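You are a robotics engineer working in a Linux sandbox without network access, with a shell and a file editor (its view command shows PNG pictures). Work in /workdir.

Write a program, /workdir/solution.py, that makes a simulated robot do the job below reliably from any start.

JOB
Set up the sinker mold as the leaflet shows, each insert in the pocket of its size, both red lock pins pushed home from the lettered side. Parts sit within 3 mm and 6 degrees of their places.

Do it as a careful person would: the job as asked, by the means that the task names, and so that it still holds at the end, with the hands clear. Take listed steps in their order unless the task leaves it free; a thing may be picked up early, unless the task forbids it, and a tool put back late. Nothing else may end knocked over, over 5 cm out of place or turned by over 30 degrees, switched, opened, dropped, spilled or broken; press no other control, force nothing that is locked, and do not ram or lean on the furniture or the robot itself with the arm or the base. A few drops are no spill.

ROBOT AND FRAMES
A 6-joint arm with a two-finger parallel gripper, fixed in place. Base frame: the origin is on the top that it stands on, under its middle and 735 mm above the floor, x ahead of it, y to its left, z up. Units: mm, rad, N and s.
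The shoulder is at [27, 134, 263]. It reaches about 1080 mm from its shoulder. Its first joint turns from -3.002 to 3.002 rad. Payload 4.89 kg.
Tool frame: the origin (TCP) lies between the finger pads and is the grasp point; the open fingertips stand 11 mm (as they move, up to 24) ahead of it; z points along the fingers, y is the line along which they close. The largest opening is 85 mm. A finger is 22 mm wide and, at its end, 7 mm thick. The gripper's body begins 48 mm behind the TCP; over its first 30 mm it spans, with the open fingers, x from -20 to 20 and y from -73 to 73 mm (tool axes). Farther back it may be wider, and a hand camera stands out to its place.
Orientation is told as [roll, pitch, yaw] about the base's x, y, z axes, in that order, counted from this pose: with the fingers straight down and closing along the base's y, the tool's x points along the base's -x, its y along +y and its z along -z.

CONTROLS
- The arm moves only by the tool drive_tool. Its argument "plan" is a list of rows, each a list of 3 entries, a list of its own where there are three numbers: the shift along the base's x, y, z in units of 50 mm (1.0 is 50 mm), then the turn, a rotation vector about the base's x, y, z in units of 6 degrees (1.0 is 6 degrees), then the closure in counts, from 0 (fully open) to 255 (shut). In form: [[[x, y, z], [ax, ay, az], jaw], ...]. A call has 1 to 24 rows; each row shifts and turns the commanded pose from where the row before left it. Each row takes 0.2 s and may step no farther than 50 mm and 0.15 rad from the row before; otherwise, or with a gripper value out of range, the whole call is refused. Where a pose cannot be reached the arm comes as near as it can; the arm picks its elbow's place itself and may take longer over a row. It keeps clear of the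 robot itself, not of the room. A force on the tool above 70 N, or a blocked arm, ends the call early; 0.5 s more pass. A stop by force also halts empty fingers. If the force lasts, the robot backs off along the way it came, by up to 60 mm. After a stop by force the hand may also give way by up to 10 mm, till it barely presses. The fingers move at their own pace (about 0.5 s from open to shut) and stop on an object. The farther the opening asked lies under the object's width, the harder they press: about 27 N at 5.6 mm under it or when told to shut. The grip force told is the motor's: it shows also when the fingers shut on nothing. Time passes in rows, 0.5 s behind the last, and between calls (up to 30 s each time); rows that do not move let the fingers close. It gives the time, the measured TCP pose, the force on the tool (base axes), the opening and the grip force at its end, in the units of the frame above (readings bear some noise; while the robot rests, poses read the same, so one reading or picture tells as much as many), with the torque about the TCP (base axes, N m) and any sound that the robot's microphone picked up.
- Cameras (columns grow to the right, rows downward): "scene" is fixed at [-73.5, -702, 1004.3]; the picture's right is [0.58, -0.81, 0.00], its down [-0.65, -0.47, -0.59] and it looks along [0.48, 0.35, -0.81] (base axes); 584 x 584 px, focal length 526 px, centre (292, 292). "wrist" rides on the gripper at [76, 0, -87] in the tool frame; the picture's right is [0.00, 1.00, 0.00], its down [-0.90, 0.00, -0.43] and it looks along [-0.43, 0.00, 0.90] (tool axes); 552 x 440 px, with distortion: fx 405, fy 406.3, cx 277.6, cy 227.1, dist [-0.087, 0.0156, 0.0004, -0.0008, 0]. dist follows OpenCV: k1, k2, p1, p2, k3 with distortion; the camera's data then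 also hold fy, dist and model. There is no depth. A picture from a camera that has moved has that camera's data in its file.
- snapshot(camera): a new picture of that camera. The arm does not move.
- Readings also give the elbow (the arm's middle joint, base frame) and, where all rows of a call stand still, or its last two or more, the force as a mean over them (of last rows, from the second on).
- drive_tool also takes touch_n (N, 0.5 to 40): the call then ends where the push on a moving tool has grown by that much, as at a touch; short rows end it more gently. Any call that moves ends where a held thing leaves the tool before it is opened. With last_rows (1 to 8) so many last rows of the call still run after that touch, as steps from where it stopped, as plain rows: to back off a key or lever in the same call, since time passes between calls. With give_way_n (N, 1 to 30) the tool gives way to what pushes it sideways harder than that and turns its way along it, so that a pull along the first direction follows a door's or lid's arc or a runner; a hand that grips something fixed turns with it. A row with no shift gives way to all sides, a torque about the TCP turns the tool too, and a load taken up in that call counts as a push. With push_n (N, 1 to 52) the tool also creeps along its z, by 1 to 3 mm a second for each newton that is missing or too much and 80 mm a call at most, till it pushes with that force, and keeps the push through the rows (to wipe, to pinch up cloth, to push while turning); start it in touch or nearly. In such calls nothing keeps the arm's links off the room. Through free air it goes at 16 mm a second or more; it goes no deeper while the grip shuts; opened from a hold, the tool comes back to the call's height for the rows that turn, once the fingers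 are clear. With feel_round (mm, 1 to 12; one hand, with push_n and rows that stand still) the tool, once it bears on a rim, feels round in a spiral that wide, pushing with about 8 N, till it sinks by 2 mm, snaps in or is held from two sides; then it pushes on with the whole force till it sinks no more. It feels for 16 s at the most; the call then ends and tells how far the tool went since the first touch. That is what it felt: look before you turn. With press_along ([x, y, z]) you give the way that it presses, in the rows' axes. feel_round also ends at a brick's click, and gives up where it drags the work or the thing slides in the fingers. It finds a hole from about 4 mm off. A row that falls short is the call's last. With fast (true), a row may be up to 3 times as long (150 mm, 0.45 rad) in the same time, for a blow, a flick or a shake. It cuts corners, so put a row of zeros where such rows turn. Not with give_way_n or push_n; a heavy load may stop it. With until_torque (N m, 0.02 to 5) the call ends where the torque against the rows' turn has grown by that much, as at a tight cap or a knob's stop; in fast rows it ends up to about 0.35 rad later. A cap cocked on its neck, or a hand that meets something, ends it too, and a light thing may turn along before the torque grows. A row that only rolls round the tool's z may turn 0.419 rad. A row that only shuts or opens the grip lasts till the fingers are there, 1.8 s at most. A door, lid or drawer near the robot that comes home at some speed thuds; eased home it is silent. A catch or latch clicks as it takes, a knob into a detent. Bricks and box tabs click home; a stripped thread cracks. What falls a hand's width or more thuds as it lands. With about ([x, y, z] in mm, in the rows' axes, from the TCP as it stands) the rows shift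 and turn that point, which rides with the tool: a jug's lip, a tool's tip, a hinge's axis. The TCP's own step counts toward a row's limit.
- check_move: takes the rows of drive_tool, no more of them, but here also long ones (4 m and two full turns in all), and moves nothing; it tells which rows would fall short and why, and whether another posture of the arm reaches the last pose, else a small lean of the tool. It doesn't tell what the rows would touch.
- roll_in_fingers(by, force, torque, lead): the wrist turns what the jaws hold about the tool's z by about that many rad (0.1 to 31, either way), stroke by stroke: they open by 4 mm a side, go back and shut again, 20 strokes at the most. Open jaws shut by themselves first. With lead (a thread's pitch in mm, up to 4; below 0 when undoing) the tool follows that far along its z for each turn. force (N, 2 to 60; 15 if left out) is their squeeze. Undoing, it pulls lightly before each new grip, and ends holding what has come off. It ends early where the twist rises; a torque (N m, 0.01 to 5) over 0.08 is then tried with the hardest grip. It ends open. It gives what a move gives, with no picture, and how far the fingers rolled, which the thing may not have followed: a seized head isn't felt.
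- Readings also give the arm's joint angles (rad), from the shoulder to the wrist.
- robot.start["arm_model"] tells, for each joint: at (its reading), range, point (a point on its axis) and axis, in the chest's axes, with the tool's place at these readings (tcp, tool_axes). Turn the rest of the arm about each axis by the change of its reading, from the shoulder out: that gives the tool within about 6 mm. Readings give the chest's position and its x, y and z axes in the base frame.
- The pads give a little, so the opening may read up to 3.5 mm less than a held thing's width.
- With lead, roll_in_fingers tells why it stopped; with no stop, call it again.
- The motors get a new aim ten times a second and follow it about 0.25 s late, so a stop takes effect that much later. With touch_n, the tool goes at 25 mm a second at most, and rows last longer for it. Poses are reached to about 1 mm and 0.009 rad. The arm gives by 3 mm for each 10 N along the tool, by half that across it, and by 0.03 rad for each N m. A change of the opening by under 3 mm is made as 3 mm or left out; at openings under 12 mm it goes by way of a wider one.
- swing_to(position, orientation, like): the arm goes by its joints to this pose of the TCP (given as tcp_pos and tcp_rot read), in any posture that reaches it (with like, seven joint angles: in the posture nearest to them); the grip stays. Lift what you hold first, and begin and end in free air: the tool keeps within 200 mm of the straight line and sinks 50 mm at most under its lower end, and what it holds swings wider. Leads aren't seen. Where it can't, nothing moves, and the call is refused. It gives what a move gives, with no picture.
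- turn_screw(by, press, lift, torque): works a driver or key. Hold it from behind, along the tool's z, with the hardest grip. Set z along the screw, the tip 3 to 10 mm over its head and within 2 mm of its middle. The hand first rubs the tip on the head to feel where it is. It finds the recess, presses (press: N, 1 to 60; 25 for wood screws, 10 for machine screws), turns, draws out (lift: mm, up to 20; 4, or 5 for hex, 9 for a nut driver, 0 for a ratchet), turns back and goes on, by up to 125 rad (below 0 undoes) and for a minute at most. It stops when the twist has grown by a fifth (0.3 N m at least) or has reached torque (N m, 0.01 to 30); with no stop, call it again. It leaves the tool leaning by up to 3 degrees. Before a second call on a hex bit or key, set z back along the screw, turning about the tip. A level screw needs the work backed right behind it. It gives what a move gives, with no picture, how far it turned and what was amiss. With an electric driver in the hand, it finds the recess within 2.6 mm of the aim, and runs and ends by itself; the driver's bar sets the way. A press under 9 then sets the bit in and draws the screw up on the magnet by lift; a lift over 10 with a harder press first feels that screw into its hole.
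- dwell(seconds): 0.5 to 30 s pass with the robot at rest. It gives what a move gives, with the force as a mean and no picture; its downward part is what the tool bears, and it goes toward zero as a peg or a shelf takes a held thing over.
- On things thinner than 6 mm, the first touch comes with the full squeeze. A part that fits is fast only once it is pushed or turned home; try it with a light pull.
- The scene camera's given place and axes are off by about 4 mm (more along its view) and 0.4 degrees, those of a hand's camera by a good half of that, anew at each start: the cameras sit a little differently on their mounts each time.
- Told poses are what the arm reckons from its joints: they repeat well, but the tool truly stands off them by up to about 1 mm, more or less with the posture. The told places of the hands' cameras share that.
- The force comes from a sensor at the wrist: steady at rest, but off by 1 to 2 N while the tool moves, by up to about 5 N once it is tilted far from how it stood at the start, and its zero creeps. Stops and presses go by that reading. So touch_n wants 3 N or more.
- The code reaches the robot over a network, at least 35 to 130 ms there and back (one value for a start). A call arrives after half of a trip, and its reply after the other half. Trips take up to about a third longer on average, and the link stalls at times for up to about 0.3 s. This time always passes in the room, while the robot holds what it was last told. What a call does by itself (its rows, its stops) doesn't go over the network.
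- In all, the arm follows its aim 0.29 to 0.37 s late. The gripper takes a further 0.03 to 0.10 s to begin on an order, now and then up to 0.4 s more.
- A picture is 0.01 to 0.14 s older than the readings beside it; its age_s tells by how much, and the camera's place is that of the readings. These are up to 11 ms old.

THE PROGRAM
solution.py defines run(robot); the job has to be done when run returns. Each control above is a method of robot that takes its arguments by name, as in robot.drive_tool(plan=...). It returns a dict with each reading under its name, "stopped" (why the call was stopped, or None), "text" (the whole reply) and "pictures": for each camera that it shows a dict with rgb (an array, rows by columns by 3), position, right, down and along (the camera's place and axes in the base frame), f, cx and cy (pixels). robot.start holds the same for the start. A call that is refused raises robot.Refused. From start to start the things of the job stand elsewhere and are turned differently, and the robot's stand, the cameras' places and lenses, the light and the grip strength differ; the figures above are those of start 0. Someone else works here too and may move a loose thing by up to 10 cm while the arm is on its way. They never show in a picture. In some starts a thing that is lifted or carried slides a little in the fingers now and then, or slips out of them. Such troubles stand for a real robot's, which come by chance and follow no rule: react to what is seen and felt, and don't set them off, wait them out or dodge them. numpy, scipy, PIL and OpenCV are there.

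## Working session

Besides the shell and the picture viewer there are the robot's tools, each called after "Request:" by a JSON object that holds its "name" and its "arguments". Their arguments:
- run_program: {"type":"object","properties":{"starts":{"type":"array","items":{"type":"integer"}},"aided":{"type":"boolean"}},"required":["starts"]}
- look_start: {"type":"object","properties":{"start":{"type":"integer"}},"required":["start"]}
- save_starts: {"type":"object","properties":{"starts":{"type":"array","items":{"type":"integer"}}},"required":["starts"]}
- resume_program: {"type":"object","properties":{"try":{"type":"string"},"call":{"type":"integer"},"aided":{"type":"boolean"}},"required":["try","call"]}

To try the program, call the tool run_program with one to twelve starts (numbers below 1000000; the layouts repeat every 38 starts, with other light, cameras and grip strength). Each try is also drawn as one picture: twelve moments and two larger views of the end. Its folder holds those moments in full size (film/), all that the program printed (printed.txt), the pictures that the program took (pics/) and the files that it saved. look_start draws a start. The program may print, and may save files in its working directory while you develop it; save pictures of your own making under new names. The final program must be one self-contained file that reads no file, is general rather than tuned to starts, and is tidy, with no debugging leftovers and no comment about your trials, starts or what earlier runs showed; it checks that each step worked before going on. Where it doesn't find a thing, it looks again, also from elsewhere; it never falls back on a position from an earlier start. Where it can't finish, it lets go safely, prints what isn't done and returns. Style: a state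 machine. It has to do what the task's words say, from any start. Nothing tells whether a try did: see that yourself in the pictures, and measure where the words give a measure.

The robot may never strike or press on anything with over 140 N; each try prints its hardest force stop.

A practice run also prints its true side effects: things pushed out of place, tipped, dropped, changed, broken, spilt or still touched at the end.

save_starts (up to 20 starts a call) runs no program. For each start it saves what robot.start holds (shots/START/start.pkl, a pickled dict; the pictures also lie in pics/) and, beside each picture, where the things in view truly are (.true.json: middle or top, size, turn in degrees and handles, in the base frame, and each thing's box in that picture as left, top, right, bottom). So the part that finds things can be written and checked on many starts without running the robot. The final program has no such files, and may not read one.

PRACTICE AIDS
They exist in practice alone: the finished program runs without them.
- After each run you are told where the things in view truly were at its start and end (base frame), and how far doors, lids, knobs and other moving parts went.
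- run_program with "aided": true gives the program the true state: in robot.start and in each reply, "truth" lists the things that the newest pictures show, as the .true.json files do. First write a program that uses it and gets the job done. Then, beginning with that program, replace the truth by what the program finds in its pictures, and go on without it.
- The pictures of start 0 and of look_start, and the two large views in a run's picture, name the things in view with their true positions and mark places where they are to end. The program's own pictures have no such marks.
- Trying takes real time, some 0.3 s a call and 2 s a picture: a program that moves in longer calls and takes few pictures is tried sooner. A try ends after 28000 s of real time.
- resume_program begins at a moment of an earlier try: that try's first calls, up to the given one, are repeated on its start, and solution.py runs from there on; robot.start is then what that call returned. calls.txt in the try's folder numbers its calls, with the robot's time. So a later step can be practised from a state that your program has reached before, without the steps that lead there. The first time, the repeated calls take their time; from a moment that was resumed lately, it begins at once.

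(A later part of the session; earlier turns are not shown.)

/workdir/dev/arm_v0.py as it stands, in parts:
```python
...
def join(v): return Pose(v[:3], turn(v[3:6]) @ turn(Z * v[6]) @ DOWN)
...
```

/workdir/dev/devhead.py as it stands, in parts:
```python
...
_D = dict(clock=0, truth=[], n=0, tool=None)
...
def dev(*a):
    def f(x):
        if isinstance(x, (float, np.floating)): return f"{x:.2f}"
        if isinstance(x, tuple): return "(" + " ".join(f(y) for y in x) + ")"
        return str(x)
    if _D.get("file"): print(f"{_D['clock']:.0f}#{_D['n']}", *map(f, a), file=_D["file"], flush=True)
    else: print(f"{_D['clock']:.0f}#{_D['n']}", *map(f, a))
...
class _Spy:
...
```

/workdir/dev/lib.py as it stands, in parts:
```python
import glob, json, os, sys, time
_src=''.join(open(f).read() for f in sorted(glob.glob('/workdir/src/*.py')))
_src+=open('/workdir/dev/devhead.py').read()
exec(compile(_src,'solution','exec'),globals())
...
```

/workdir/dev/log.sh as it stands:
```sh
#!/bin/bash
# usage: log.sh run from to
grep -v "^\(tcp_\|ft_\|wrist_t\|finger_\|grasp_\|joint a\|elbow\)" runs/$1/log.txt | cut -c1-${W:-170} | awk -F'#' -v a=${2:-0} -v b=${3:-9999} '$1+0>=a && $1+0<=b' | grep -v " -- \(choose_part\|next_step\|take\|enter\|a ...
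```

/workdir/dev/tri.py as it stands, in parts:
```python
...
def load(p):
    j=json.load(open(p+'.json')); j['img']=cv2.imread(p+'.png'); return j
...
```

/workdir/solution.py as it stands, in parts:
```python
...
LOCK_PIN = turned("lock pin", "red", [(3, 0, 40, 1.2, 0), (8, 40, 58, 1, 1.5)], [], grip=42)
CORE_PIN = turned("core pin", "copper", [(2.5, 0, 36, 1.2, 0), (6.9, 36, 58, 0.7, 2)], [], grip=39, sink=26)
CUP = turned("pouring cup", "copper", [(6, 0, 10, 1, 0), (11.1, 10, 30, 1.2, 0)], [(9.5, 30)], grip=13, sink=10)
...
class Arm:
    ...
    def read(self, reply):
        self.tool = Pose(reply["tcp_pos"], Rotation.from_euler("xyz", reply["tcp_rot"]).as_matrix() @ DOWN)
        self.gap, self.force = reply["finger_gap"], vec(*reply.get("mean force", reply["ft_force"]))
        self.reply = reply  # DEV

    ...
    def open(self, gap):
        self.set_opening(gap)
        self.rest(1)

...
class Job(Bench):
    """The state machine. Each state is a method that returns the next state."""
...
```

```bash
cd /workdir; cat src/40_view.py src/50_find.py
```

```text
# ---------------------------------------------------------------- pictures and edge fitting

def ramp(value, zero, one):
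    return np.clip((value - zero) / (one - zero), 0, 1)


def spaced(loop, spacing, start=0.0):
    """Points at even steps round a closed loop."""
    loop = np.vstack([loop, loop[:1]])
    along = np.r_[0, np.cumsum(np.linalg.norm(np.diff(loop, axis=0), axis=1))]
    steps = np.arange(spacing / 2, max(along[-1], spacing), spacing) + start
    return np.transpose([np.interp(steps, along, column) for column in loop.T])


def colour_masks(rgb):
    """For each colour of the job: how well each pixel matches it, from 0 to 1."""
    red, green, blue = np.log(rgb + 6).transpose(2, 0, 1)
    warm, yellow, light = red - green, green - blue, rgb[..., 1]
    hue = np.degrees(np.arctan2(yellow, warm))
    grey = ramp(np.hypot(warm, yellow), 0.3, 0.16)
    return {"brass": ramp(yellow - 1.1 * warm, 0.33, 0.55) * ramp(warm, 0.04, 0.11),
            "copper": ramp(hue, 55, 43) * ramp(hue, 15, 28) * ramp(warm, 0.12, 0.25),
            "red": ramp(hue, 28, 18) * ramp(warm, 0.3, 0.5),
            "green": ramp(warm, 0.1, 0.02) * ramp(yellow, 0.1, 0.22),
            "slate": grey * ramp(light, 160, 110),
            "steel": grey * ramp(light, 70, 110),
            "paper": grey * ramp(light, 90, 170)}


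class View:
    """A picture with its camera. error holds the camera's shift (mm), turn and zoom (hundredths).

    For the hand's camera, mount is the tool's pose in the camera's frame and gap the fingers' opening.
    """

    def __init__(self, picture, error, mount=None, gap=None):
        self.rgb = cv2.GaussianBlur(np.asarray(picture["rgb"], np.float32), (0, 0), 0.7)
        self.told = Pose(picture["position"], np.c_[picture["right"], picture["down"], picture["along"]])
        self.focal = vec(picture["f"], picture.get("fy", picture["f"]))
        self.centre = vec(picture["cx"], picture["cy"])
        self.dist = np.array(picture.get("dist", np.zeros(5)), float)
        self.error, self.masks, self.least_crossing = error, colour_masks(self.rgb), 0.0
        self.tool = mount and self.told @ mount
        self.hand = placed(self.tool, finger_shapes(gap)) if mount else []
        self.free = np.ones(self.rgb.shape[:2], np.float32)
        for shape in self.hand:
            cv2.fillConvexPoly(self.free, cv2.convexHull(self.project(corners(shape)).astype(np.int32)), 0)

    @property
    def camera(self):
        return self.told @ Pose(self.error[:3], turn(self.error[3:6] / 100))

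    def edge_maps(self):
        """For eight directions: how clear an edge with that normal lies at or next to each pixel."""
        across, down = (cv2.Sobel(self.rgb, cv2.CV_32F, dx, 1 - dx, scale=0.19) for dx in (1, 0))
        maps = [np.linalg.norm(across * math.cos(a) + down * math.sin(a), axis=2) for a in np.arange(8) * math.pi / 8]
        light = 25 + self.rgb.max(axis=2)
        return np.array([cv2.GaussianBlur(ramp((maps[i] - maps[i - 4]) / light, 0.015, 0.1), (0, 0), 1.0)
                         for i in range(8)])

    def ends_only(self):
        """The same view, blind to edges that run up and down the picture."""
        view = copy.copy(self)
        view.least_crossing = 0.5
        return view

    def project(self, points):
        q = self.camera.local(points)
        depth = np.maximum(q[:, 2], 1.0)
        x, y = np.clip(q[:, 0] / depth, -1.5, 1.5), np.clip(q[:, 1] / depth, -1.5, 1.5)
        k1, k2, p1, p2, k3 = self.dist
        rr = x * x + y * y
        grow = 1 + rr * (k1 + rr * (k2 + rr * k3))
        bent = np.c_[x * grow + 2 * p1 * x * y + p2 * (rr + 2 * x * x), y * grow + p1 * (rr + 2 * y * y) + 2 * p2 * x * y]
        return bent * self.focal * (1 + self.error[6] / 100) + self.centre

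    def on_level(self, pixel, z):
        """The point at height z that a pixel shows."""
        plain = (np.asarray(pixel, float) - self.centre) / self.focal / (1 + self.error[6] / 100)
        camera = self.camera
        ray = camera.R @ np.r_[cv2.undistortPoints(plain[None, None], np.eye(3), self.dist).ravel(), 1]
        return camera.p + ray * (z - camera.p[2]) / min(ray[2], -1e-3)

    def sees(self, points, shapes=(), border=4):
        pixels = self.project(points)
        seen = ((pixels > border) & (pixels < vec(*self.rgb.shape[1::-1]) - 1 - border)).all(axis=1)
        shapes = list(shapes) + self.hand
        if shapes and seen.any():
            seen[seen] = ~Solids(shapes).hide(points[seen], self.camera.p)
        return seen

    def sample(self, pixels, picture=None):
        pixels = pixels.astype(np.float32)
        return cv2.remap(self.rgb if picture is None else picture, pixels[..., 0], pixels[..., 1], cv2.INTER_LINEAR)

    def outline(self, thing, others):
        """Points on the thing's visible edges, the edges' normals in the picture, and which are silhouette."""
        loops = [thing.pose(cloud) for cloud in thing.kind.clouds]
        loops = [cloud[cv2.convexHull(self.project(cloud).astype(np.float32), returnPoints=False).ravel()]
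                 for cloud in loops]
        if angle(thing.pose.z, self.camera.p - thing.pose(Z * thing.kind.length)) < 80:
            loops += [thing.pose(loop) for loop in thing.kind.loops]
        spacing = max(1.2, np.ptp(thing.kind.points) / 80)
        points, ahead = (np.vstack([spaced(loop, spacing, start) for loop in loops]) for start in (0, 0.2))
        rim = np.arange(len(points)) < sum(len(spaced(loop, spacing)) for loop in loops[:len(thing.kind.clouds)])
        way = self.project(ahead) - self.project(points)
        normals = way[:, ::-1] * (1, -1) / (np.linalg.norm(way, axis=1, keepdims=True) + 1e-9)
        seen = self.sees(points, list(others) + thing.shapes) & (np.abs(normals[:, 1]) >= self.least_crossing)
        return points[seen], normals[seen], rim[seen]

    def edges(self, pixels, normals, reach):
        """Along each normal: the offset of the clearest edge within reach, and how clear it is (0 to 1)."""
        steps = np.arange(-round(reach) - 1.5, round(reach) + 1.6, 0.5)
        line, aside = pixels[:, None] + normals[:, None] * steps[:, None], normals[:, None, ::-1] * (0.75, -0.75)
        left, right = self.sample(line + aside), self.sample(line - aside)
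        colours = (left + right) / 2
        change = np.linalg.norm(colours[:, 3:] - colours[:, :-3], axis=2)
        askew = np.linalg.norm(left - right, axis=2)[:, 2:-3]
        light = 25 + 0.5 * (colours[:, 4:-1] + colours[:, 1:-4]).max(axis=2)
        steps = steps[1:-4] + 0.75
        before, here, after = change[:, :-2], change[:, 1:-1], change[:, 2:]
        merit = np.where((here >= before) & (here >= after), (here - 1.5 * askew) / light, 0) / (1 + (steps / reach) ** 2)
        rows, best = np.arange(len(pixels)), merit.argmax(axis=1)
        before, here, after = before[rows, best], here[rows, best], after[rows, best]
        between = np.clip(0.25 * (before - after) / np.minimum(before - 2 * here + after, -1e-6), -0.5, 0.5)
        return steps[best] + between, ramp(merit[rows, best], 0.005, 0.05)


def support(thing, views, others=()):
    """The share of the thing's visible edges that the pictures bear out, and the number of points tested."""
    marks = [np.zeros(0)]
    for view in views:
        points, normals, rim = view.outline(thing, others)
        if len(points):
            offset, clear = view.edges(view.project(points), normals, 2)
            slopes = np.c_[normals, rim]
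            weighted = slopes.T * clear / (1 + offset ** 2)
            shift = np.linalg.solve(weighted @ slopes + 4 * np.eye(3), weighted @ offset).clip((-2, -2, -0.6), (2, 2, 0.6))
            marks.append(clear * np.exp(-(offset - slopes @ shift) ** 2 / 1.5))
    marks = np.concatenate(marks)
    return marks.sum() / max(len(marks), 20), len(marks)


def fit(thing, views, slack, others=(), axes=np.eye(3), reaches=(8, 5, 3, 2, 2), calibrate=False):
    """The thing moved till its edges lie on those of the pictures.

    slack tells how far it may well be off, along (mm) and about (degrees) the given axes.
    Light makes a silhouette look a little thin or thick, so that much is not taken for distance.
    With calibrate, the error of the views' camera is fitted too.
    """
    slack = np.r_[slack[:3], np.radians(slack[3:]), 0.5, [2, 2, 4, 0.5, 0.5, 0.5, 0.1] if calibrate else []]
    total = np.r_[np.zeros(7), views[0].error if calibrate else []]
    for reach in reaches:
        slopes, offsets, weights = [np.zeros((0, len(slack)))], [[]], [[]]
        for view in views:
            points, normals, rim = view.outline(thing, others)
            if not len(points):
                continue
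            pixels = view.project(points)
            offset, clear = view.edges(pixels, normals, reach)
            slope = np.transpose([((view.project(points + 0.1 * axis) - pixels) * normals).sum(axis=1) / 0.1
                                  for axis in axes.T])
            columns = [slope, np.cross((points - thing.middle) @ axes, slope), rim[:, None]]
            for i in range(7 * calibrate):
                view.error[i] += 0.05
                columns.append(((view.project(points) - pixels) * normals).sum(axis=1, keepdims=True) / 0.05)
                view.error[i] -= 0.05
            slopes.append(np.hstack(columns))
            offsets.append(offset)
            weights.append(clear)
        slopes, offsets, weights = np.vstack(slopes), np.concatenate(offsets), np.concatenate(weights)
        step = np.zeros(len(slack))
        for scale in (reach, reach / 2, reach / 4, reach / 4):
            weighted = slopes.T * (0.5 * weights / (1 + ((offsets - slopes @ step) / scale) ** 2))
            step = np.linalg.solve(weighted @ slopes + np.diag(slack ** -2.0), weighted @ offsets - total / slack ** 2)
        step[6] = 0
        total += step
        R = turn(axes @ step[3:6]) @ thing.pose.R
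        thing = Thing(thing.kind, Pose(thing.middle + axes @ step[:3] - R @ thing.kind.middle, R))
        if calibrate:
            views[0].error += step[7:]
    return thing


# ---------------------------------------------------------------- finding things

def border(half_x, half_y, z):
    return np.vstack([patch((-half_x, half_x), (-half_y, half_y), z, (9, 2)),
                      patch((-half_x, half_x), (-half_y / 2, half_y / 2), z, (2, 3))])


def slab_pattern(kind, margin):
    """Where a flat thing's colour should show, and where it should not: (points, colour, weight)."""
    x, y, z = kind.shapes[0][1]
    return [(border(x - margin, y - margin, 2 * z), kind.colour, 1), (border(x + margin, y + margin, 2 * z), kind.colour, -1)]


FACE = SHEET @ Pose((0, 0, 148), turn(X * math.pi / 2))
LEAFLET_PATTERN = [(FACE(border(204, 142, 0)), "paper", 1), (FACE(border(218, 156, 0)), "paper", -1)]
BOARD_PATTERN = slab_pattern(BOARD, 12) + [(patch((-230, 130), (-110, 120), BOARD_TOP), "green", 1),
                                           (patch((-80, 80), (-55, -15), 42), "slate", 0.3),
                                           (patch((-80, 60), (75, 95), 34), "steel", 0.3),
                                           (patch((-150, 150), (220, 290), 110), "paper", 0.5)]


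def scan(views, pattern, around, span):
    """The level pose within span (x, y, degrees) of around where the pattern matches best, and how well."""
    def match(guesses):
        total = np.zeros(len(guesses))
        c, s = np.cos(np.radians(guesses[:, 2:])), np.sin(np.radians(guesses[:, 2:]))
        for points, colour, weight in pattern:
            x, y, z = points.T
            moved = around(np.dstack([guesses[:, :1] + c * x - s * y, guesses[:, 1:2] + s * x + c * y, z + 0 * c]))
            shown, count = 0, 0
            for view in views:
                pixels = view.project(moved.reshape(-1, 3)).reshape(len(guesses), -1, 2)
                free = view.sample(pixels, view.free)
                shown, count = shown + free * view.sample(pixels, view.masks[colour]), count + free
            total += weight * np.where(count > 0.5, shown / np.maximum(count, 0.5), 0.35).mean(axis=1)
        return total

    dice = np.random.default_rng(0)
    guesses = dice.uniform(-1, 1, (5000, 3)) * span
    for spread in (0.12, 0.08, 0.05, 0.03, 0.015, 0.008):
        best = guesses[np.argsort(-match(guesses))[:40]]
        guesses = np.vstack([best, np.repeat(best, 20, axis=0) + dice.normal(0, spread, (800, 3)) * span])
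    scores = match(guesses)
    x, y, yaw = guesses[scores.argmax()]
    return around @ Pose.level((x, y, 0), yaw), scores.max()


def head_of(kind):
    """The middle of a turned part's coloured piece, and half of that piece's length."""
    frame, half, _ = kind.shapes[-1]
    return frame.p, half[2]


def colour_contrast(thing, view, shifts=np.zeros((1, 2))):
    """How much more of a turned part's colour shows just inside its head's outline than just outside."""
    hull = cv2.convexHull(view.project(thing.pose(thing.kind.clouds[-1])).astype(np.float32))[:, 0]
    rim = spaced(hull, cv2.arcLength(hull, True) / 32)
    middle, shares = rim.mean(axis=0), []
    for scale in (0.8, 1.2):
        pixels = middle + scale * (rim - middle) + shifts[:, None]
        free = view.sample(pixels, view.free)
        shares.append((view.sample(pixels, view.masks[thing.kind.colour]) * free).sum(axis=1) / (free.sum(axis=1) + 1))
    return shares[0] - shares[1]


def spots(view, kind, known):
    """Pixels where the kind's colour gathers, outside the known parts, the strongest first."""
    size = kind.width * view.focal[0] / max(view.camera.p[2] - 25, 100)
    mask = view.masks[kind.colour] * view.free
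    for thing in known:
        cv2.fillConvexPoly(mask, cv2.convexHull(view.project(thing.pose(thing.kind.points)).astype(np.int32)), 0)
    mask = cv2.GaussianBlur(mask, (0, 0), size / 3) - 0.5 * cv2.GaussianBlur(mask, (0, 0), size * 1.5)
    rows, columns = np.nonzero((mask == ndimage.maximum_filter(mask, int(size))) & (mask > 0.16))
    return np.c_[columns, rows][np.argsort(-mask[rows, columns])]


def resting_guesses(view, pixel, kinds, ground):
    """The best matching ways in which a part of these kinds may stand or lie at a pixel."""
    shifts = vec(*itertools.product(range(-7, 8), repeat=2)) * view.focal[0] * 1.6 / view.camera.p[2]
    levels = {ground.height(view.on_level(pixel, z) + shift) for z in (20, 45) for shift in ring(6, 0)[::9]}
    guesses = []
    for kind, level in itertools.product(kinds, levels):
        middle, half = head_of(kind)
        ways = [(-Z, half)] + [(heading(a), kind.width / 2) for a in range(0, 360, 15)]
        if kind not in PINS:
            ways.append((Z, middle[2]))
        if level > 40 and kind.sink:
            ways.append((Z, middle[2] - kind.sink))
        for axis, height in ways:
            def part_at(spot):
                return Thing(kind, Pose.along(view.on_level(spot, level + height) - axis * middle[2], axis))

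            thing = part_at(pixel)
            points, normals, _ = view.outline(thing, ())
            if len(points) < 25:
                continue
            pixels = np.round(view.project(points) + shifts[:, None]).astype(int)
            pixels = np.clip(pixels, 0, np.array(view.rgb.shape[1::-1]) - 1)
            bins = np.round(np.arctan2(normals[:, 1], normals[:, 0]) * 8 / math.pi).astype(int) % 8
            scores = view.edge_maps[bins, pixels[..., 1], pixels[..., 0]].mean(axis=1)
            scores += 0.5 * colour_contrast(thing, view, shifts)
            guesses.append((scores.max(), part_at(pixel + shifts[scores.argmax()])))
    guesses.sort(key=lambda guess: -guess[0])
    return [thing for kind, standing in itertools.product(kinds, (True, False))
            for thing in [thing for score, thing in guesses if thing.kind is kind and score > 0.7 * guesses[0][0]
                          and standing == (abs(thing.pose.z[2]) > 0.5)][:4]]


RESTING, LEANING, LEVEL = (6, 6, 0.1, 0.7, 0.7, 15), (6, 6, 5, 15, 15, 15), (8, 8, 0.2, 0.1, 0.1, 3)


class Sighting(Thing):
    """A part as the pictures show it: score (0 to 1) tells how surely, evidence ranks rival readings."""

    def __init__(self, thing, views, others, doubt=0.0):
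        super().__init__(thing.kind, thing.pose)
        share, count = support(thing, views, others)
        contrast = max(colour_contrast(thing, view)[0] for view in views)
        buried = bool(others) and Solids(others).distance(self.pose(head_of(self.kind)[0])[None])[0] < -3
        self.score = share * ramp(count, 10, 50) * ramp(contrast, 0.0, 0.25) - doubt - buried
        self.evidence = (self.score + 0.4 * contrast - 0.55) * math.sqrt(count)


def identify(favoured, views, others, guesses=()):
    """The best guess once fitted. Other guesses than the favoured, and leaning ones, have to fit clearly better."""
    resting = [Sighting(fit(thing, views, RESTING, others, reaches=(5, 3, 2)), views, others, 0.04 * (thing not in favoured))
               for thing in [*favoured, *guesses]]
    resting.sort(key=lambda seen: -seen.evidence)
    leaning = [Sighting(fit(seen, views, LEANING, others, reaches=(6, 6, 4, 3, 2)), views, others, 0.1)
               for seen in resting[:5] if len(views) > 1]
    return max(resting + leaning, key=lambda seen: seen.evidence, default=None)


def search(views, kinds, ground, others, known, expected):
    """Sightings of all turned parts of these kinds that the views show beside the known ones."""
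    def showing(point):
        return [view for view in views if view.sees(point[None], border=0)[0]]

    found = [identify([thing], showing(thing.middle), others) for thing in expected if showing(thing.middle)]
    for view in views:
        for pixel in spots(view, kinds[0], known + [seen for seen in found if seen.score > 0.65])[:8]:
            near = showing(view.on_level(pixel, 25)) or [view]
            found += filter(None, [identify(resting_guesses(view, pixel, kinds, ground), near, others)])
    kept = []
    for seen in sorted(found, key=lambda sighting: -sighting.evidence):
        head = seen.pose(head_of(seen.kind)[0])[None]
        if seen.score > 0.4 and all(Solids(other.shapes).distance(head)[0] > 4 for other in known + kept):
            kept.append(seen)
    return kept


def find_flat(kind, views, around, span, others=()):
    """The block or the plate, level, within span of the pose around."""
    pose, _ = scan(views, slab_pattern(kind, 5), around, span)
    return Sighting(fit(Thing(kind, pose), views, LEVEL, others, reaches=(12, 8, 5, 3, 2)), views, others)
```

```bash
cd /workdir; ls runs | cut -d_ -f1 | uniq -c | tr '\n' ' '; echo; ls dev; grep -l -i "forced\|inject" runs/*/printed.txt runs/*/log.txt dev/*.py 2>/dev/null | head; for d in runs/020_start40 runs/020_start48 runs/020_start67; do grep -B3 "dropped" $d/log.txt | grep -E "STOP|not arr" | cut -c1-120; done; du -sh runs; df -h /workdir | tail -1
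```

```text
      1 002       1 004       1 005       1 006       1 007       1 008       1 009      12 010       1 011       1 012       1 013       1 014       2 015       8 016       1 017       4 018      12 019      11 020       1 021      12 022 
a.txt
arm_v0.py
b.txt
ba0.py
build.py
c.txt
catches.py
core0.py
devhead.py
e1.py
ed.py
exp_base.py
exp_reach.py
exp_twist.py
grid.py
lib.py
log.sh
mock.py
mock0.txt
mock2.txt
mont.py
old
pic.py
sum.sh
t1.py
t10.py
t11.py
t12.py
t13.py
t14.py
t15.py
t16.py
t17.py
t2.py
t20.py
t21.py
t22.py
t23.py
t24.py
t25.py
t26.py
t3.py
t30.py
t4.py
t5.py
t6.py
t7.py
t8.py
t9.py
tab.py
tri.py
zoom.py
1.4G	runs
/dev/vda        252G  2.9G   79G   4% /
```

```bash
cd /workdir; for d in runs/020_start40 runs/020_start48 runs/020_start67; do grep -h " dropped " $d/log.txt | cut -c1-120; done; grep -h " load " runs/019*/log.txt runs/02[02]*/log.txt | awk '{ if ($3<0.75 || $4<0.6) print }' | cut -c1-120 | head -30
cat > dev/devdrop.py <<'E'

# ---- DEV fault injection: lets go of some parts on their way
_init = Job.__init__
def _init2(s, robot):
    _D["job"] = s; _D["rng"] = np.random.default_rng(int(np.asarray(robot.start["pictures"]["scene"]["rgb"]).sum()))
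    _D["pending"] = {LOCK_PIN: _D["rng"].integers(0, 2), CORE_PIN: _D["rng"].integers(0, 4), CUP: 0}
    _init(s, robot)
Job.__init__ = _init2
_drive = _Spy.drive_tool
def _drive2(s, **k):
    job, plan = _D["job"], k["plan"]; kind = job.load and job.load.kind
    if kind in _D["pending"] and len(k) == 1 and len(plan) >= 10 and plan[0][2] == 255 and int(job.step.name[-1] if job.step.name[-1].isdigit() else 1) - 1 == _D["pending"][kind]:
        del _D["pending"][kind]
        n = int(_D["rng"].integers(4, 7)) if _D["rng"].random() < 0.5 else int(_D["rng"].integers(4, len(plan) - 2))
        _drive(s, plan=plan[:n] + [[a, b, 150] for a, b, _ in plan[n:n + 2]])
        r = _drive(s, plan=[[[0, 0, 0], [0, 0, 0], 255]]); dev("INJECTED", kind.name, n, len(plan), r["tcp_pos"])
        return dict(r, stopped="the held thing left the tool")
    return _drive(s, **k)
_Spy.drive_tool = _drive2
E
cat > dev/build.py <<'E'
import glob,sys,re
s=''.join(open(f).read() for f in sorted(glob.glob('/workdir/src/*.py')))
if sys.argv[1:]==['final']: s=''.join(l for l in s.splitlines(True) if not l.rstrip().endswith('# DEV'))
else: s+=open('/workdir/dev/devhead.py').read().replace('> 900','> 1300')
if sys.argv[1:]==['drop']: s+=open('/workdir/dev/devdrop.py').read()
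compile(s,'solution.py','exec'); open('/workdir/solution.py','w').write(s); print(len(s.splitlines()),'lines')
E
python dev/build.py drop
```

```text
172#86 dropped 0.00 stopped in row 7: the held thing left the tool; the commanded pose is now the measured one
289#142 dropped 0.00 stopped in row 14: the held thing left the tool; the commanded pose is now the measured one
100#50 dropped 0.00 stopped in row 5: the held thing left the tool; the commanded pose is now the measured one
218#114 dropped 0.00 stopped in row 5: the held thing left the tool; the commanded pose is now the measured one
285#164   load 0.71 0.71 [ 1.3  -0.    0.82] [-0.    0.23  0.  ] T[-1.3 -1.4 -0.8] t0
322#161   load 0.73 0.73 [ 1.32 -0.    0.61] [-0.    1.42  0.  ] T[-0.4 -0.1 -0.9] t0
332#158   load 0.69 0.69 [ 0.93 -0.    0.37] [-0.    0.59  0.  ] T[ 0.1 -0.7 -0.6] t1
497#244   load 0.71 0.71 [-1.19 -0.02 -1.4 ] [-0.03 -6.91  0.  ] T[ 0.3 -0.5  1.6] t0
281#160   load 0.67 0.67 [ 0.8  -0.    0.27] [ 0.    1.13 -0.  ] T[-0.1 -0.1 -0.1] t0
501#282   load 0.71 0.71 [-0.08  0.05 -0.91] [-0.09 -2.15  0.  ] T[-0.4 -0.1  0.9] t0
393#221   load 0.65 0.33 [-17.     0.02  14.72] [  0.   -19.71  -0.  ] T[1.3 1.5 1.3] t35
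426#238   load 0.71 0.71 [ 0.49 -0.   -0.16] [ 0.    1.97 -0.  ] T[ 0.4 -1.3 -0.7] t12
614#349   load 0.65 0.65 [-1.48 -0.01 -0.29] [ 0.01 -3.52 -0.  ] T[ 1.1 -0.8  1.4] t0
626#358   load 0.66 0.66 [-0.05 -0.01 -0.03] [ 0.   -0.16 -0.  ] T[ 1.1 -0.4  1.7] t4
640#367   load 0.67 0.67 [ 0.03 -0.   -0.02] [ 0.    0.07 -0.  ] T[ 1.7 -0.2  0.9] t4
195#110   load 0.72 0.72 [ 1.37 -0.    0.55] [-0.   0.6  0. ] T[ 0.4 -1.1 -0.2] t0
432#241   load 0.69 0.69 [-0.01  0.1  -0.59] [ 0.05 -1.47 -0.  ] T[-0.3 -0.8  0.5] t0
239#129   load 0.65 0.65 [1.51 0.   0.49] [-0.    0.71  0.  ] T[-1.3 -0.6 -0.7] t1
237#125   load 0.61 0.61 [0.86 0.   0.41] [ 0.    0.64 -0.  ] T[ 0.7  0.3 -0.6] t0
474#239   load 0.63 0.63 [-0.23  0.03 -0.64] [ 0.01 -1.66  0.  ] T[ 0.5  0.1 -0.4] t0
238#122   load 0.67 0.67 [0.48 0.   0.22] [-0.    0.39  0.  ] T[ 0.1  0.6 -0.6] t0
264#136   load 0.73 0.73 [ 0.69 -0.   -0.49] [-0.    0.82  0.  ] T[ 0.1 -0.4 -3.3] t5
276#145   load 0.72 0.72 [ 0.31 -0.   -0.54] [0.   0.57 0.  ] T[-0.4 -0.1 -3. ] t4
211#109   load 0.71 0.71 [ 0.65 -0.    0.46] [ 0.    0.52 -0.  ] T[-0.1 -0.8  0. ] t0
377#196   load 0.66 0.61 [-0.17  0.01 -0.48] [-0.02 -0.06  0.  ] T[-0.6 -0.1  0.5] t0
242#124   load 0.70 0.70 [ 0.49 -0.    0.05] [-0.    0.62  0.  ] T[ 0. -0. -1.] t0
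397#202   load 0.74 0.74 [ 0.39 -0.   -0.01] [ 0.    0.77 -0.  ] T[ 0.7 -0.3 -0.5] t1
570#297   load 0.71 0.70 [-1.6   0.04  0.81] [ 0.02 -0.01  0.  ] T[-0.2  0.  -1.5] t0
271#134   load 0.71 0.71 [0.71 0.   0.15] [-0.   0.7  0. ] T[ 0.5 -0.2 -0.7] t0
217#120   load 0.59 0.59 [ 0.56 -0.    0.08] [ 0.    1.34 -0.  ] T[ 1.4  1.2 -0.6] t1
383#212   load 0.71 0.67 [-0.42 -0.09 -0.69] [ 0.1   0.28 -0.03] T[1.4 1.2 0.1] t0
199#106   load 0.60 0.60 [ 1.32 -0.    0.29] [-0.    1.72  0.  ] T[-0.3 -0.7 -1. ] t0
274#144   load 0.67 0.67 [ 1.42 -0.    1.17] [-0.    0.45  0.  ] T[-1.3 -1.7 -1. ] t0
211#116   load 0.60 0.60 [ 1.21 -0.    0.46] [-0.    1.29  0.  ] T[ 1.2  0.  -0.7] t4
1736 lines
```

Request:
{"name": "run_program", "arguments": {"starts": [110,111,112,113,76,77,80,82], "aided": true}}

```text
start 110: the program ran to its end; ended at 558 s after 293 calls; force stops 0; side effects: none; picture: runs/023_start110/film.png
truly, at the start (base frame, mm): quarter ounce insert middle [192.0, -293.0, 30.0], turned -56.0 degrees; half ounce insert middle [390.0, -466.0, 18.0], turned -166.0 degrees; one ounce insert middle [172.0, -478.0, 18.0], turned -151.0 degrees; two ounce insert middle [233.0, -410.0, 30.0], turned 102.0 degrees; sprue plate middle [435.0, -227.0, 28.0], turned 0.0 degrees; lock pin middle [245.0, -235.0, 27.0], turned 0.0 degrees; lock pin middle [645.0, -235.0, 27.0], turned 0.0 degrees; core pin middle [625.0, -386.0, 45.0], turned 0.0 degrees; core pin middle [679.0, -387.0, 45.0], turned 0.0 degrees; core pin middle [625.0, -326.0, 45.0], turned 0.0 degrees; core pin middle [680.0, -326.0, 45.0], turned 0.0 degrees; pouring cup middle [168.0, -363.0, 27.0], turned -18.0 degrees; mold leaflet middle [449.0, -23.0, 133.0], turned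 2.0 degrees
truly, at the end (base frame, mm): sprue plate middle [444.0, -347.0, 66.0], turned 0.0 degrees; lock pin middle [351.0, -358.0, 75.0], turned 4.0 degrees; lock pin middle [539.0, -359.0, 75.0], turned 0.0 degrees; core pin middle [424.0, -347.0, 65.0], turned -21.0 degrees; core pin middle [505.0, -346.0, 65.0], turned 164.0 degrees; core pin middle [384.0, -347.0, 65.0], turned 75.0 degrees; core pin middle [464.0, -347.0, 65.0], turned -45.0 degrees; pouring cup middle [444.0, -346.0, 77.0], turned 71.0 degrees; mold leaflet middle [452.0, -23.0, 133.0], turned 2.0 degrees
The mold is set up.

start 111: the program ran to its end; ended at 640 s after 339 calls; force stops 0; side effects: none; picture: runs/023_start111/film.png
truly, at the start (base frame, mm): quarter ounce insert middle [431.0, -285.0, 30.0], turned 117.0 degrees; half ounce insert middle [411.0, -485.0, 12.0], turned 178.0 degrees; one ounce insert middle [334.0, -481.0, 18.0], turned 123.0 degrees; two ounce insert middle [570.0, -411.0, 30.0], turned -24.0 degrees; sprue plate middle [485.0, -227.0, 28.0], turned 0.0 degrees; lock pin middle [295.0, -235.0, 27.0], turned 0.0 degrees; lock pin middle [695.0, -235.0, 27.0], turned 0.0 degrees; core pin middle [675.0, -386.0, 45.0], turned 0.0 degrees; core pin middle [729.0, -387.0, 45.0], turned 0.0 degrees; core pin middle [675.0, -326.0, 45.0], turned 0.0 degrees; core pin middle [730.0, -326.0, 45.0], turned 0.0 degrees; pouring cup middle [247.0, -385.0, 27.0], turned -70.0 degrees; mold leaflet middle [483.0, -32.0, 133.0], turned 4.0 degrees
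truly, at the end (base frame, mm): sprue plate middle [495.0, -344.0, 66.0], turned 1.0 degrees; lock pin middle [402.0, -358.0, 75.0], turned -11.0 degrees; lock pin middle [590.0, -353.0, 75.0], turned 2.0 degrees; core pin middle [475.0, -345.0, 65.0], turned -14.0 degrees; core pin middle [556.0, -342.0, 65.0], turned 89.0 degrees; core pin middle [436.0, -346.0, 65.0], turned 76.0 degrees; core pin middle [515.0, -343.0, 65.0], turned -14.0 degrees; pouring cup middle [496.0, -343.0, 77.0], turned 3.0 degrees; mold leaflet middle [483.0, -32.0, 133.0], turned 3.0 degrees
The mold is set up.

start 112: the program ran to its end; ended at 614 s after 303 calls; force stops 0; side effects: none; picture: runs/023_start112/film.png
truly, at the start (base frame, mm): quarter ounce insert middle [380.0, -440.0, 30.0], turned -86.0 degrees; half ounce insert middle [415.0, -286.0, 30.0], turned -141.0 degrees; one ounce insert middle [320.0, -491.0, 14.0], turned 178.0 degrees; two ounce insert middle [252.0, -422.0, 30.0], turned 27.0 degrees; sprue plate middle [485.0, -227.0, 28.0], turned 0.0 degrees; lock pin middle [295.0, -235.0, 27.0], turned 0.0 degrees; lock pin middle [695.0, -235.0, 27.0], turned 0.0 degrees; core pin middle [675.0, -386.0, 45.0], turned 0.0 degrees; core pin middle [729.0, -387.0, 45.0], turned 0.0 degrees; core pin middle [675.0, -326.0, 45.0], turned 0.0 degrees; core pin middle [730.0, -326.0, 45.0], turned 0.0 degrees; pouring cup middle [218.0, -344.0, 27.0], turned 73.0 degrees; mold block middle [495.0, -347.0, 50.0], turned 0.0 degrees; mold parts board middle [495.0, -312.0, 21.0], turned 0.0 degrees; mold leaflet middle [482.0, -42.0, 133.0], turned 4.0 degrees
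truly, at the end (base frame, mm): one ounce insert middle [515.0, -347.0, 42.0], turned 117.0 degrees; two ounce insert middle [555.0, -347.0, 42.0], turned -123.0 degrees; sprue plate middle [494.0, -347.0, 66.0], turned 0.0 degrees; lock pin middle [401.0, -358.0, 75.0], turned -1.0 degrees; lock pin middle [589.0, -358.0, 75.0], turned -1.0 degrees; core pin middle [475.0, -347.0, 65.0], turned -15.0 degrees; core pin middle [555.0, -347.0, 65.0], turned 76.0 degrees; core pin middle [434.0, -346.0, 65.0], turned 74.0 degrees; core pin middle [514.0, -347.0, 65.0], turned -16.0 degrees; pouring cup middle [494.0, -347.0, 77.0], turned -7.0 degrees; mold leaflet middle [480.0, -42.0, 133.0], turned 4.0 degrees
The mold is set up.

start 113: the program ran to its end; ended at 750 s after 413 calls; force stops 0; side effects: none; picture: runs/023_start113/film.png
truly, at the start (base frame, mm): quarter ounce insert middle [377.0, -280.0, 30.0], turned 89.0 degrees; half ounce insert middle [290.0, -469.0, 18.0], turned -5.0 degrees; one ounce insert middle [376.0, -418.0, 30.0], turned -4.0 degrees; two ounce insert middle [280.0, -417.0, 30.0], turned -178.0 degrees; sprue plate middle [435.0, -227.0, 28.0], turned 0.0 degrees; lock pin middle [245.0, -235.0, 27.0], turned 0.0 degrees; lock pin middle [645.0, -235.0, 27.0], turned 0.0 degrees; core pin middle [625.0, -386.0, 45.0], turned 0.0 degrees; core pin middle [679.0, -387.0, 45.0], turned 0.0 degrees; core pin middle [625.0, -326.0, 45.0], turned 0.0 degrees; core pin middle [680.0, -326.0, 45.0], turned 0.0 degrees; pouring cup middle [139.0, -338.0, 15.0], turned -59.0 degrees; mold block middle [445.0, -347.0, 50.0], turned 0.0 degrees; mold parts board middle [445.0, -312.0, 21.0], turned 0.0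 degrees; mold leaflet middle [466.0, -27.0, 133.0], turned 1.0 degrees
truly, at the end (base frame, mm): sprue plate middle [447.0, -347.0, 66.0], turned 0.0 degrees; lock pin middle [353.0, -358.0, 75.0], turned 3.0 degrees; lock pin middle [541.0, -359.0, 75.0], turned 0.0 degrees; core pin middle [426.0, -347.0, 65.0], turned -15.0 degrees; core pin middle [507.0, -347.0, 65.0], turned 164.0 degrees; core pin middle [387.0, -347.0, 65.0], turned 76.0 degrees; core pin middle [467.0, -347.0, 65.0], turned -102.0 degrees; pouring cup middle [447.0, -347.0, 77.0], turned 36.0 degrees; mold leaflet middle [468.0, -29.0, 133.0], turned 1.0 degrees
The mold is set up.

start 76: the program ran to its end; ended at 682 s after 332 calls; force stops 0; side effects: none; picture: runs/023_start76/film.png
truly, at the start (base frame, mm): quarter ounce insert middle [78.0, -406.0, 18.0], turned 25.0 degrees; half ounce insert middle [333.0, -416.0, 30.0], turned 63.0 degrees; one ounce insert middle [94.0, -358.0, 18.0], turned 2.0 degrees; two ounce insert middle [231.0, -473.0, 18.0], turned -90.0 degrees; sprue plate middle [385.0, -227.0, 28.0], turned 0.0 degrees; lock pin middle [195.0, -235.0, 27.0], turned 0.0 degrees; lock pin middle [595.0, -235.0, 27.0], turned 0.0 degrees; core pin middle [575.0, -386.0, 45.0], turned 0.0 degrees; core pin middle [629.0, -387.0, 45.0], turned 0.0 degrees; core pin middle [575.0, -326.0, 45.0], turned 0.0 degrees; core pin middle [630.0, -326.0, 45.0], turned 0.0 degrees; pouring cup middle [171.0, -429.0, 27.0], turned 157.0 degrees
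truly, at the end (base frame, mm): sprue plate middle [396.0, -346.0, 66.0], turned 0.0 degrees; lock pin middle [302.0, -358.0, 75.0], turned 0.0 degrees; lock pin middle [489.0, -358.0, 75.0], turned -168.0 degrees; core pin middle [376.0, -346.0, 65.0], turned -15.0 degrees; core pin middle [456.0, -346.0, 65.0], turned 163.0 degrees; core pin middle [336.0, -346.0, 65.0], turned 59.0 degrees; core pin middle [415.0, -346.0, 65.0], turned -77.0 degrees; pouring cup middle [395.0, -346.0, 77.0], turned 156.0 degrees; mold leaflet middle [405.0, -40.0, 133.0], turned 3.0 degrees
The mold is set up.

start 77: the program ran to its end; ended at 562 s after 291 calls; force stops 0; side effects: none; picture: runs/023_start77/film.png
truly, at the start (base frame, mm): quarter ounce insert middle [314.0, -327.0, 30.0], turned -87.0 degrees; half ounce insert middle [353.0, -469.0, 18.0], turned -47.0 degrees; one ounce insert middle [496.0, -433.0, 30.0], turned 142.0 degrees; two ounce insert middle [186.0, -436.0, 18.0], turned 66.0 degrees; sprue plate middle [485.0, -227.0, 28.0], turned 0.0 degrees; lock pin middle [295.0, -235.0, 27.0], turned 0.0 degrees; lock pin middle [695.0, -235.0, 27.0], turned 0.0 degrees; core pin middle [675.0, -386.0, 45.0], turned 0.0 degrees; core pin middle [729.0, -387.0, 45.0], turned 0.0 degrees; core pin middle [675.0, -326.0, 45.0], turned 0.0 degrees; core pin middle [730.0, -326.0, 45.0], turned 0.0 degrees; pouring cup middle [491.0, -173.0, 27.0], turned 57.0 degrees; mold leaflet middle [489.0, -25.0, 133.0], turned 0.0 degrees
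truly, at the end (base frame, mm): sprue plate middle [494.0, -347.0, 66.0], turned 0.0 degrees; lock pin middle [400.0, -358.0, 75.0], turned 0.0 degrees; lock pin middle [588.0, -358.0, 75.0], turned 0.0 degrees; core pin middle [474.0, -347.0, 65.0], turned -15.0 degrees; core pin middle [554.0, -346.0, 65.0], turned 165.0 degrees; core pin middle [434.0, -346.0, 65.0], turned -81.0 degrees; core pin middle [514.0, -347.0, 65.0], turned -15.0 degrees; pouring cup middle [494.0, -347.0, 77.0], turned 74.0 degrees; mold leaflet middle [486.0, -28.0, 133.0], turned 0.0 degrees
The mold is set up.

start 80: the program ran to its end; ended at 16 s after 18 calls; force stops 0; side effects: none; picture: runs/023_start80/film.png
truly, at the start (base frame, mm): quarter ounce insert middle [532.0, -288.0, 30.0], turned -15.0 degrees; half ounce insert middle [396.0, -153.0, 12.0], turned 177.0 degrees; one ounce insert middle [365.0, -406.0, 30.0], turned 99.0 degrees; two ounce insert middle [233.0, -427.0, 30.0], turned -119.0 degrees; sprue plate middle [435.0, -227.0, 28.0], turned 0.0 degrees; lock pin middle [245.0, -235.0, 27.0], turned 0.0 degrees; lock pin middle [645.0, -235.0, 27.0], turned 0.0 degrees; core pin middle [625.0, -386.0, 45.0], turned 0.0 degrees; core pin middle [679.0, -387.0, 45.0], turned 0.0 degrees; core pin middle [625.0, -326.0, 45.0], turned 0.0 degrees; core pin middle [680.0, -326.0, 45.0], turned 0.0 degrees; pouring cup middle [218.0, -173.0, 27.0], turned -25.0 degrees; mold leaflet middle [485.0, -36.0, 133.0], turned 0.0 degrees; mold parts board middle [445.0, -312.0, 21.0], turned 0.0 degrees; mold block middle [445.0, -347.0, 50.0], turned 0.0 degrees
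truly, at the end (base frame, mm): quarter ounce insert middle [532.0, -288.0, 30.0], turned -15.0 degrees; half ounce insert middle [396.0, -153.0, 12.0], turned 177.0 degrees; one ounce insert middle [365.0, -406.0, 30.0], turned 99.0 degrees; two ounce insert middle [233.0, -427.0, 30.0], turned -119.0 degrees; sprue plate middle [435.0, -227.0, 28.0], turned 0.0 degrees; lock pin middle [245.0, -235.0, 27.0], turned 0.0 degrees; lock pin middle [645.0, -235.0, 27.0], turned 0.0 degrees; core pin middle [625.0, -386.0, 45.0], turned 0.0 degrees; core pin middle [679.0, -387.0, 45.0], turned 0.0 degrees; core pin middle [625.0, -326.0, 45.0], turned 0.0 degrees; core pin middle [680.0, -326.0, 45.0], turned 0.0 degrees; pouring cup middle [218.0, -173.0, 27.0], turned -25.0 degrees; mold leaflet middle [485.0, -36.0, 133.0], turned 0.0 degrees
Not done (no headway in measure_leaflet): 1/4 oz insert, 1/2 oz insert, 1 oz insert, 2 oz insert, sprue plate, lock pin 1, lock pin 2, core pin 1, core pin 2, core pin 3, core pin 4, pouring cup.

start 82: the program ran to its end; ended at 949 s after 423 calls; force stops 0; side effects: none; picture: runs/023_start82/film.png
truly, at the start (base frame, mm): quarter ounce insert middle [243.0, -469.0, 18.0], turned -136.0 degrees; half ounce insert middle [125.0, -367.0, 12.0], turned -94.0 degrees; one ounce insert middle [304.0, -483.0, 14.0], turned 180.0 degrees; two ounce insert middle [439.0, -430.0, 30.0], turned 36.0 degrees; sprue plate middle [435.0, -227.0, 28.0], turned 0.0 degrees; lock pin middle [245.0, -235.0, 27.0], turned 0.0 degrees; lock pin middle [645.0, -235.0, 27.0], turned 0.0 degrees; core pin middle [625.0, -386.0, 45.0], turned 0.0 degrees; core pin middle [679.0, -387.0, 45.0], turned 0.0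 degrees; core pin middle [625.0, -326.0, 45.0], turned 0.0 degrees; core pin middle [680.0, -326.0, 45.0], turned 0.0 degrees; pouring cup middle [255.0, -331.0, 27.0], turned 128.0 degrees; mold leaflet middle [430.0, -34.0, 133.0], turned 5.0 degrees
truly, at the end (base frame, mm): sprue plate middle [446.0, -347.0, 66.0], turned 0.0 degrees; lock pin middle [351.0, -359.0, 75.0], turned 2.0 degrees; lock pin middle [539.0, -358.0, 75.0], turned 168.0 degrees; core pin middle [426.0, -347.0, 65.0], turned -15.0 degrees; core pin middle [465.0, -347.0, 65.0], turned 0.0 degrees; core pin middle [386.0, -347.0, 65.0], turned 60.0 degrees; core pin middle [562.0, -367.0, 41.0], turned -123.0 degrees; pouring cup middle [255.0, -331.0, 27.0], turned 128.0 degrees; mold leaflet middle [432.0, -34.0, 133.0], turned 5.0 degrees
Not done (the core pin is not to be found): core pin 4, pouring cup.
```

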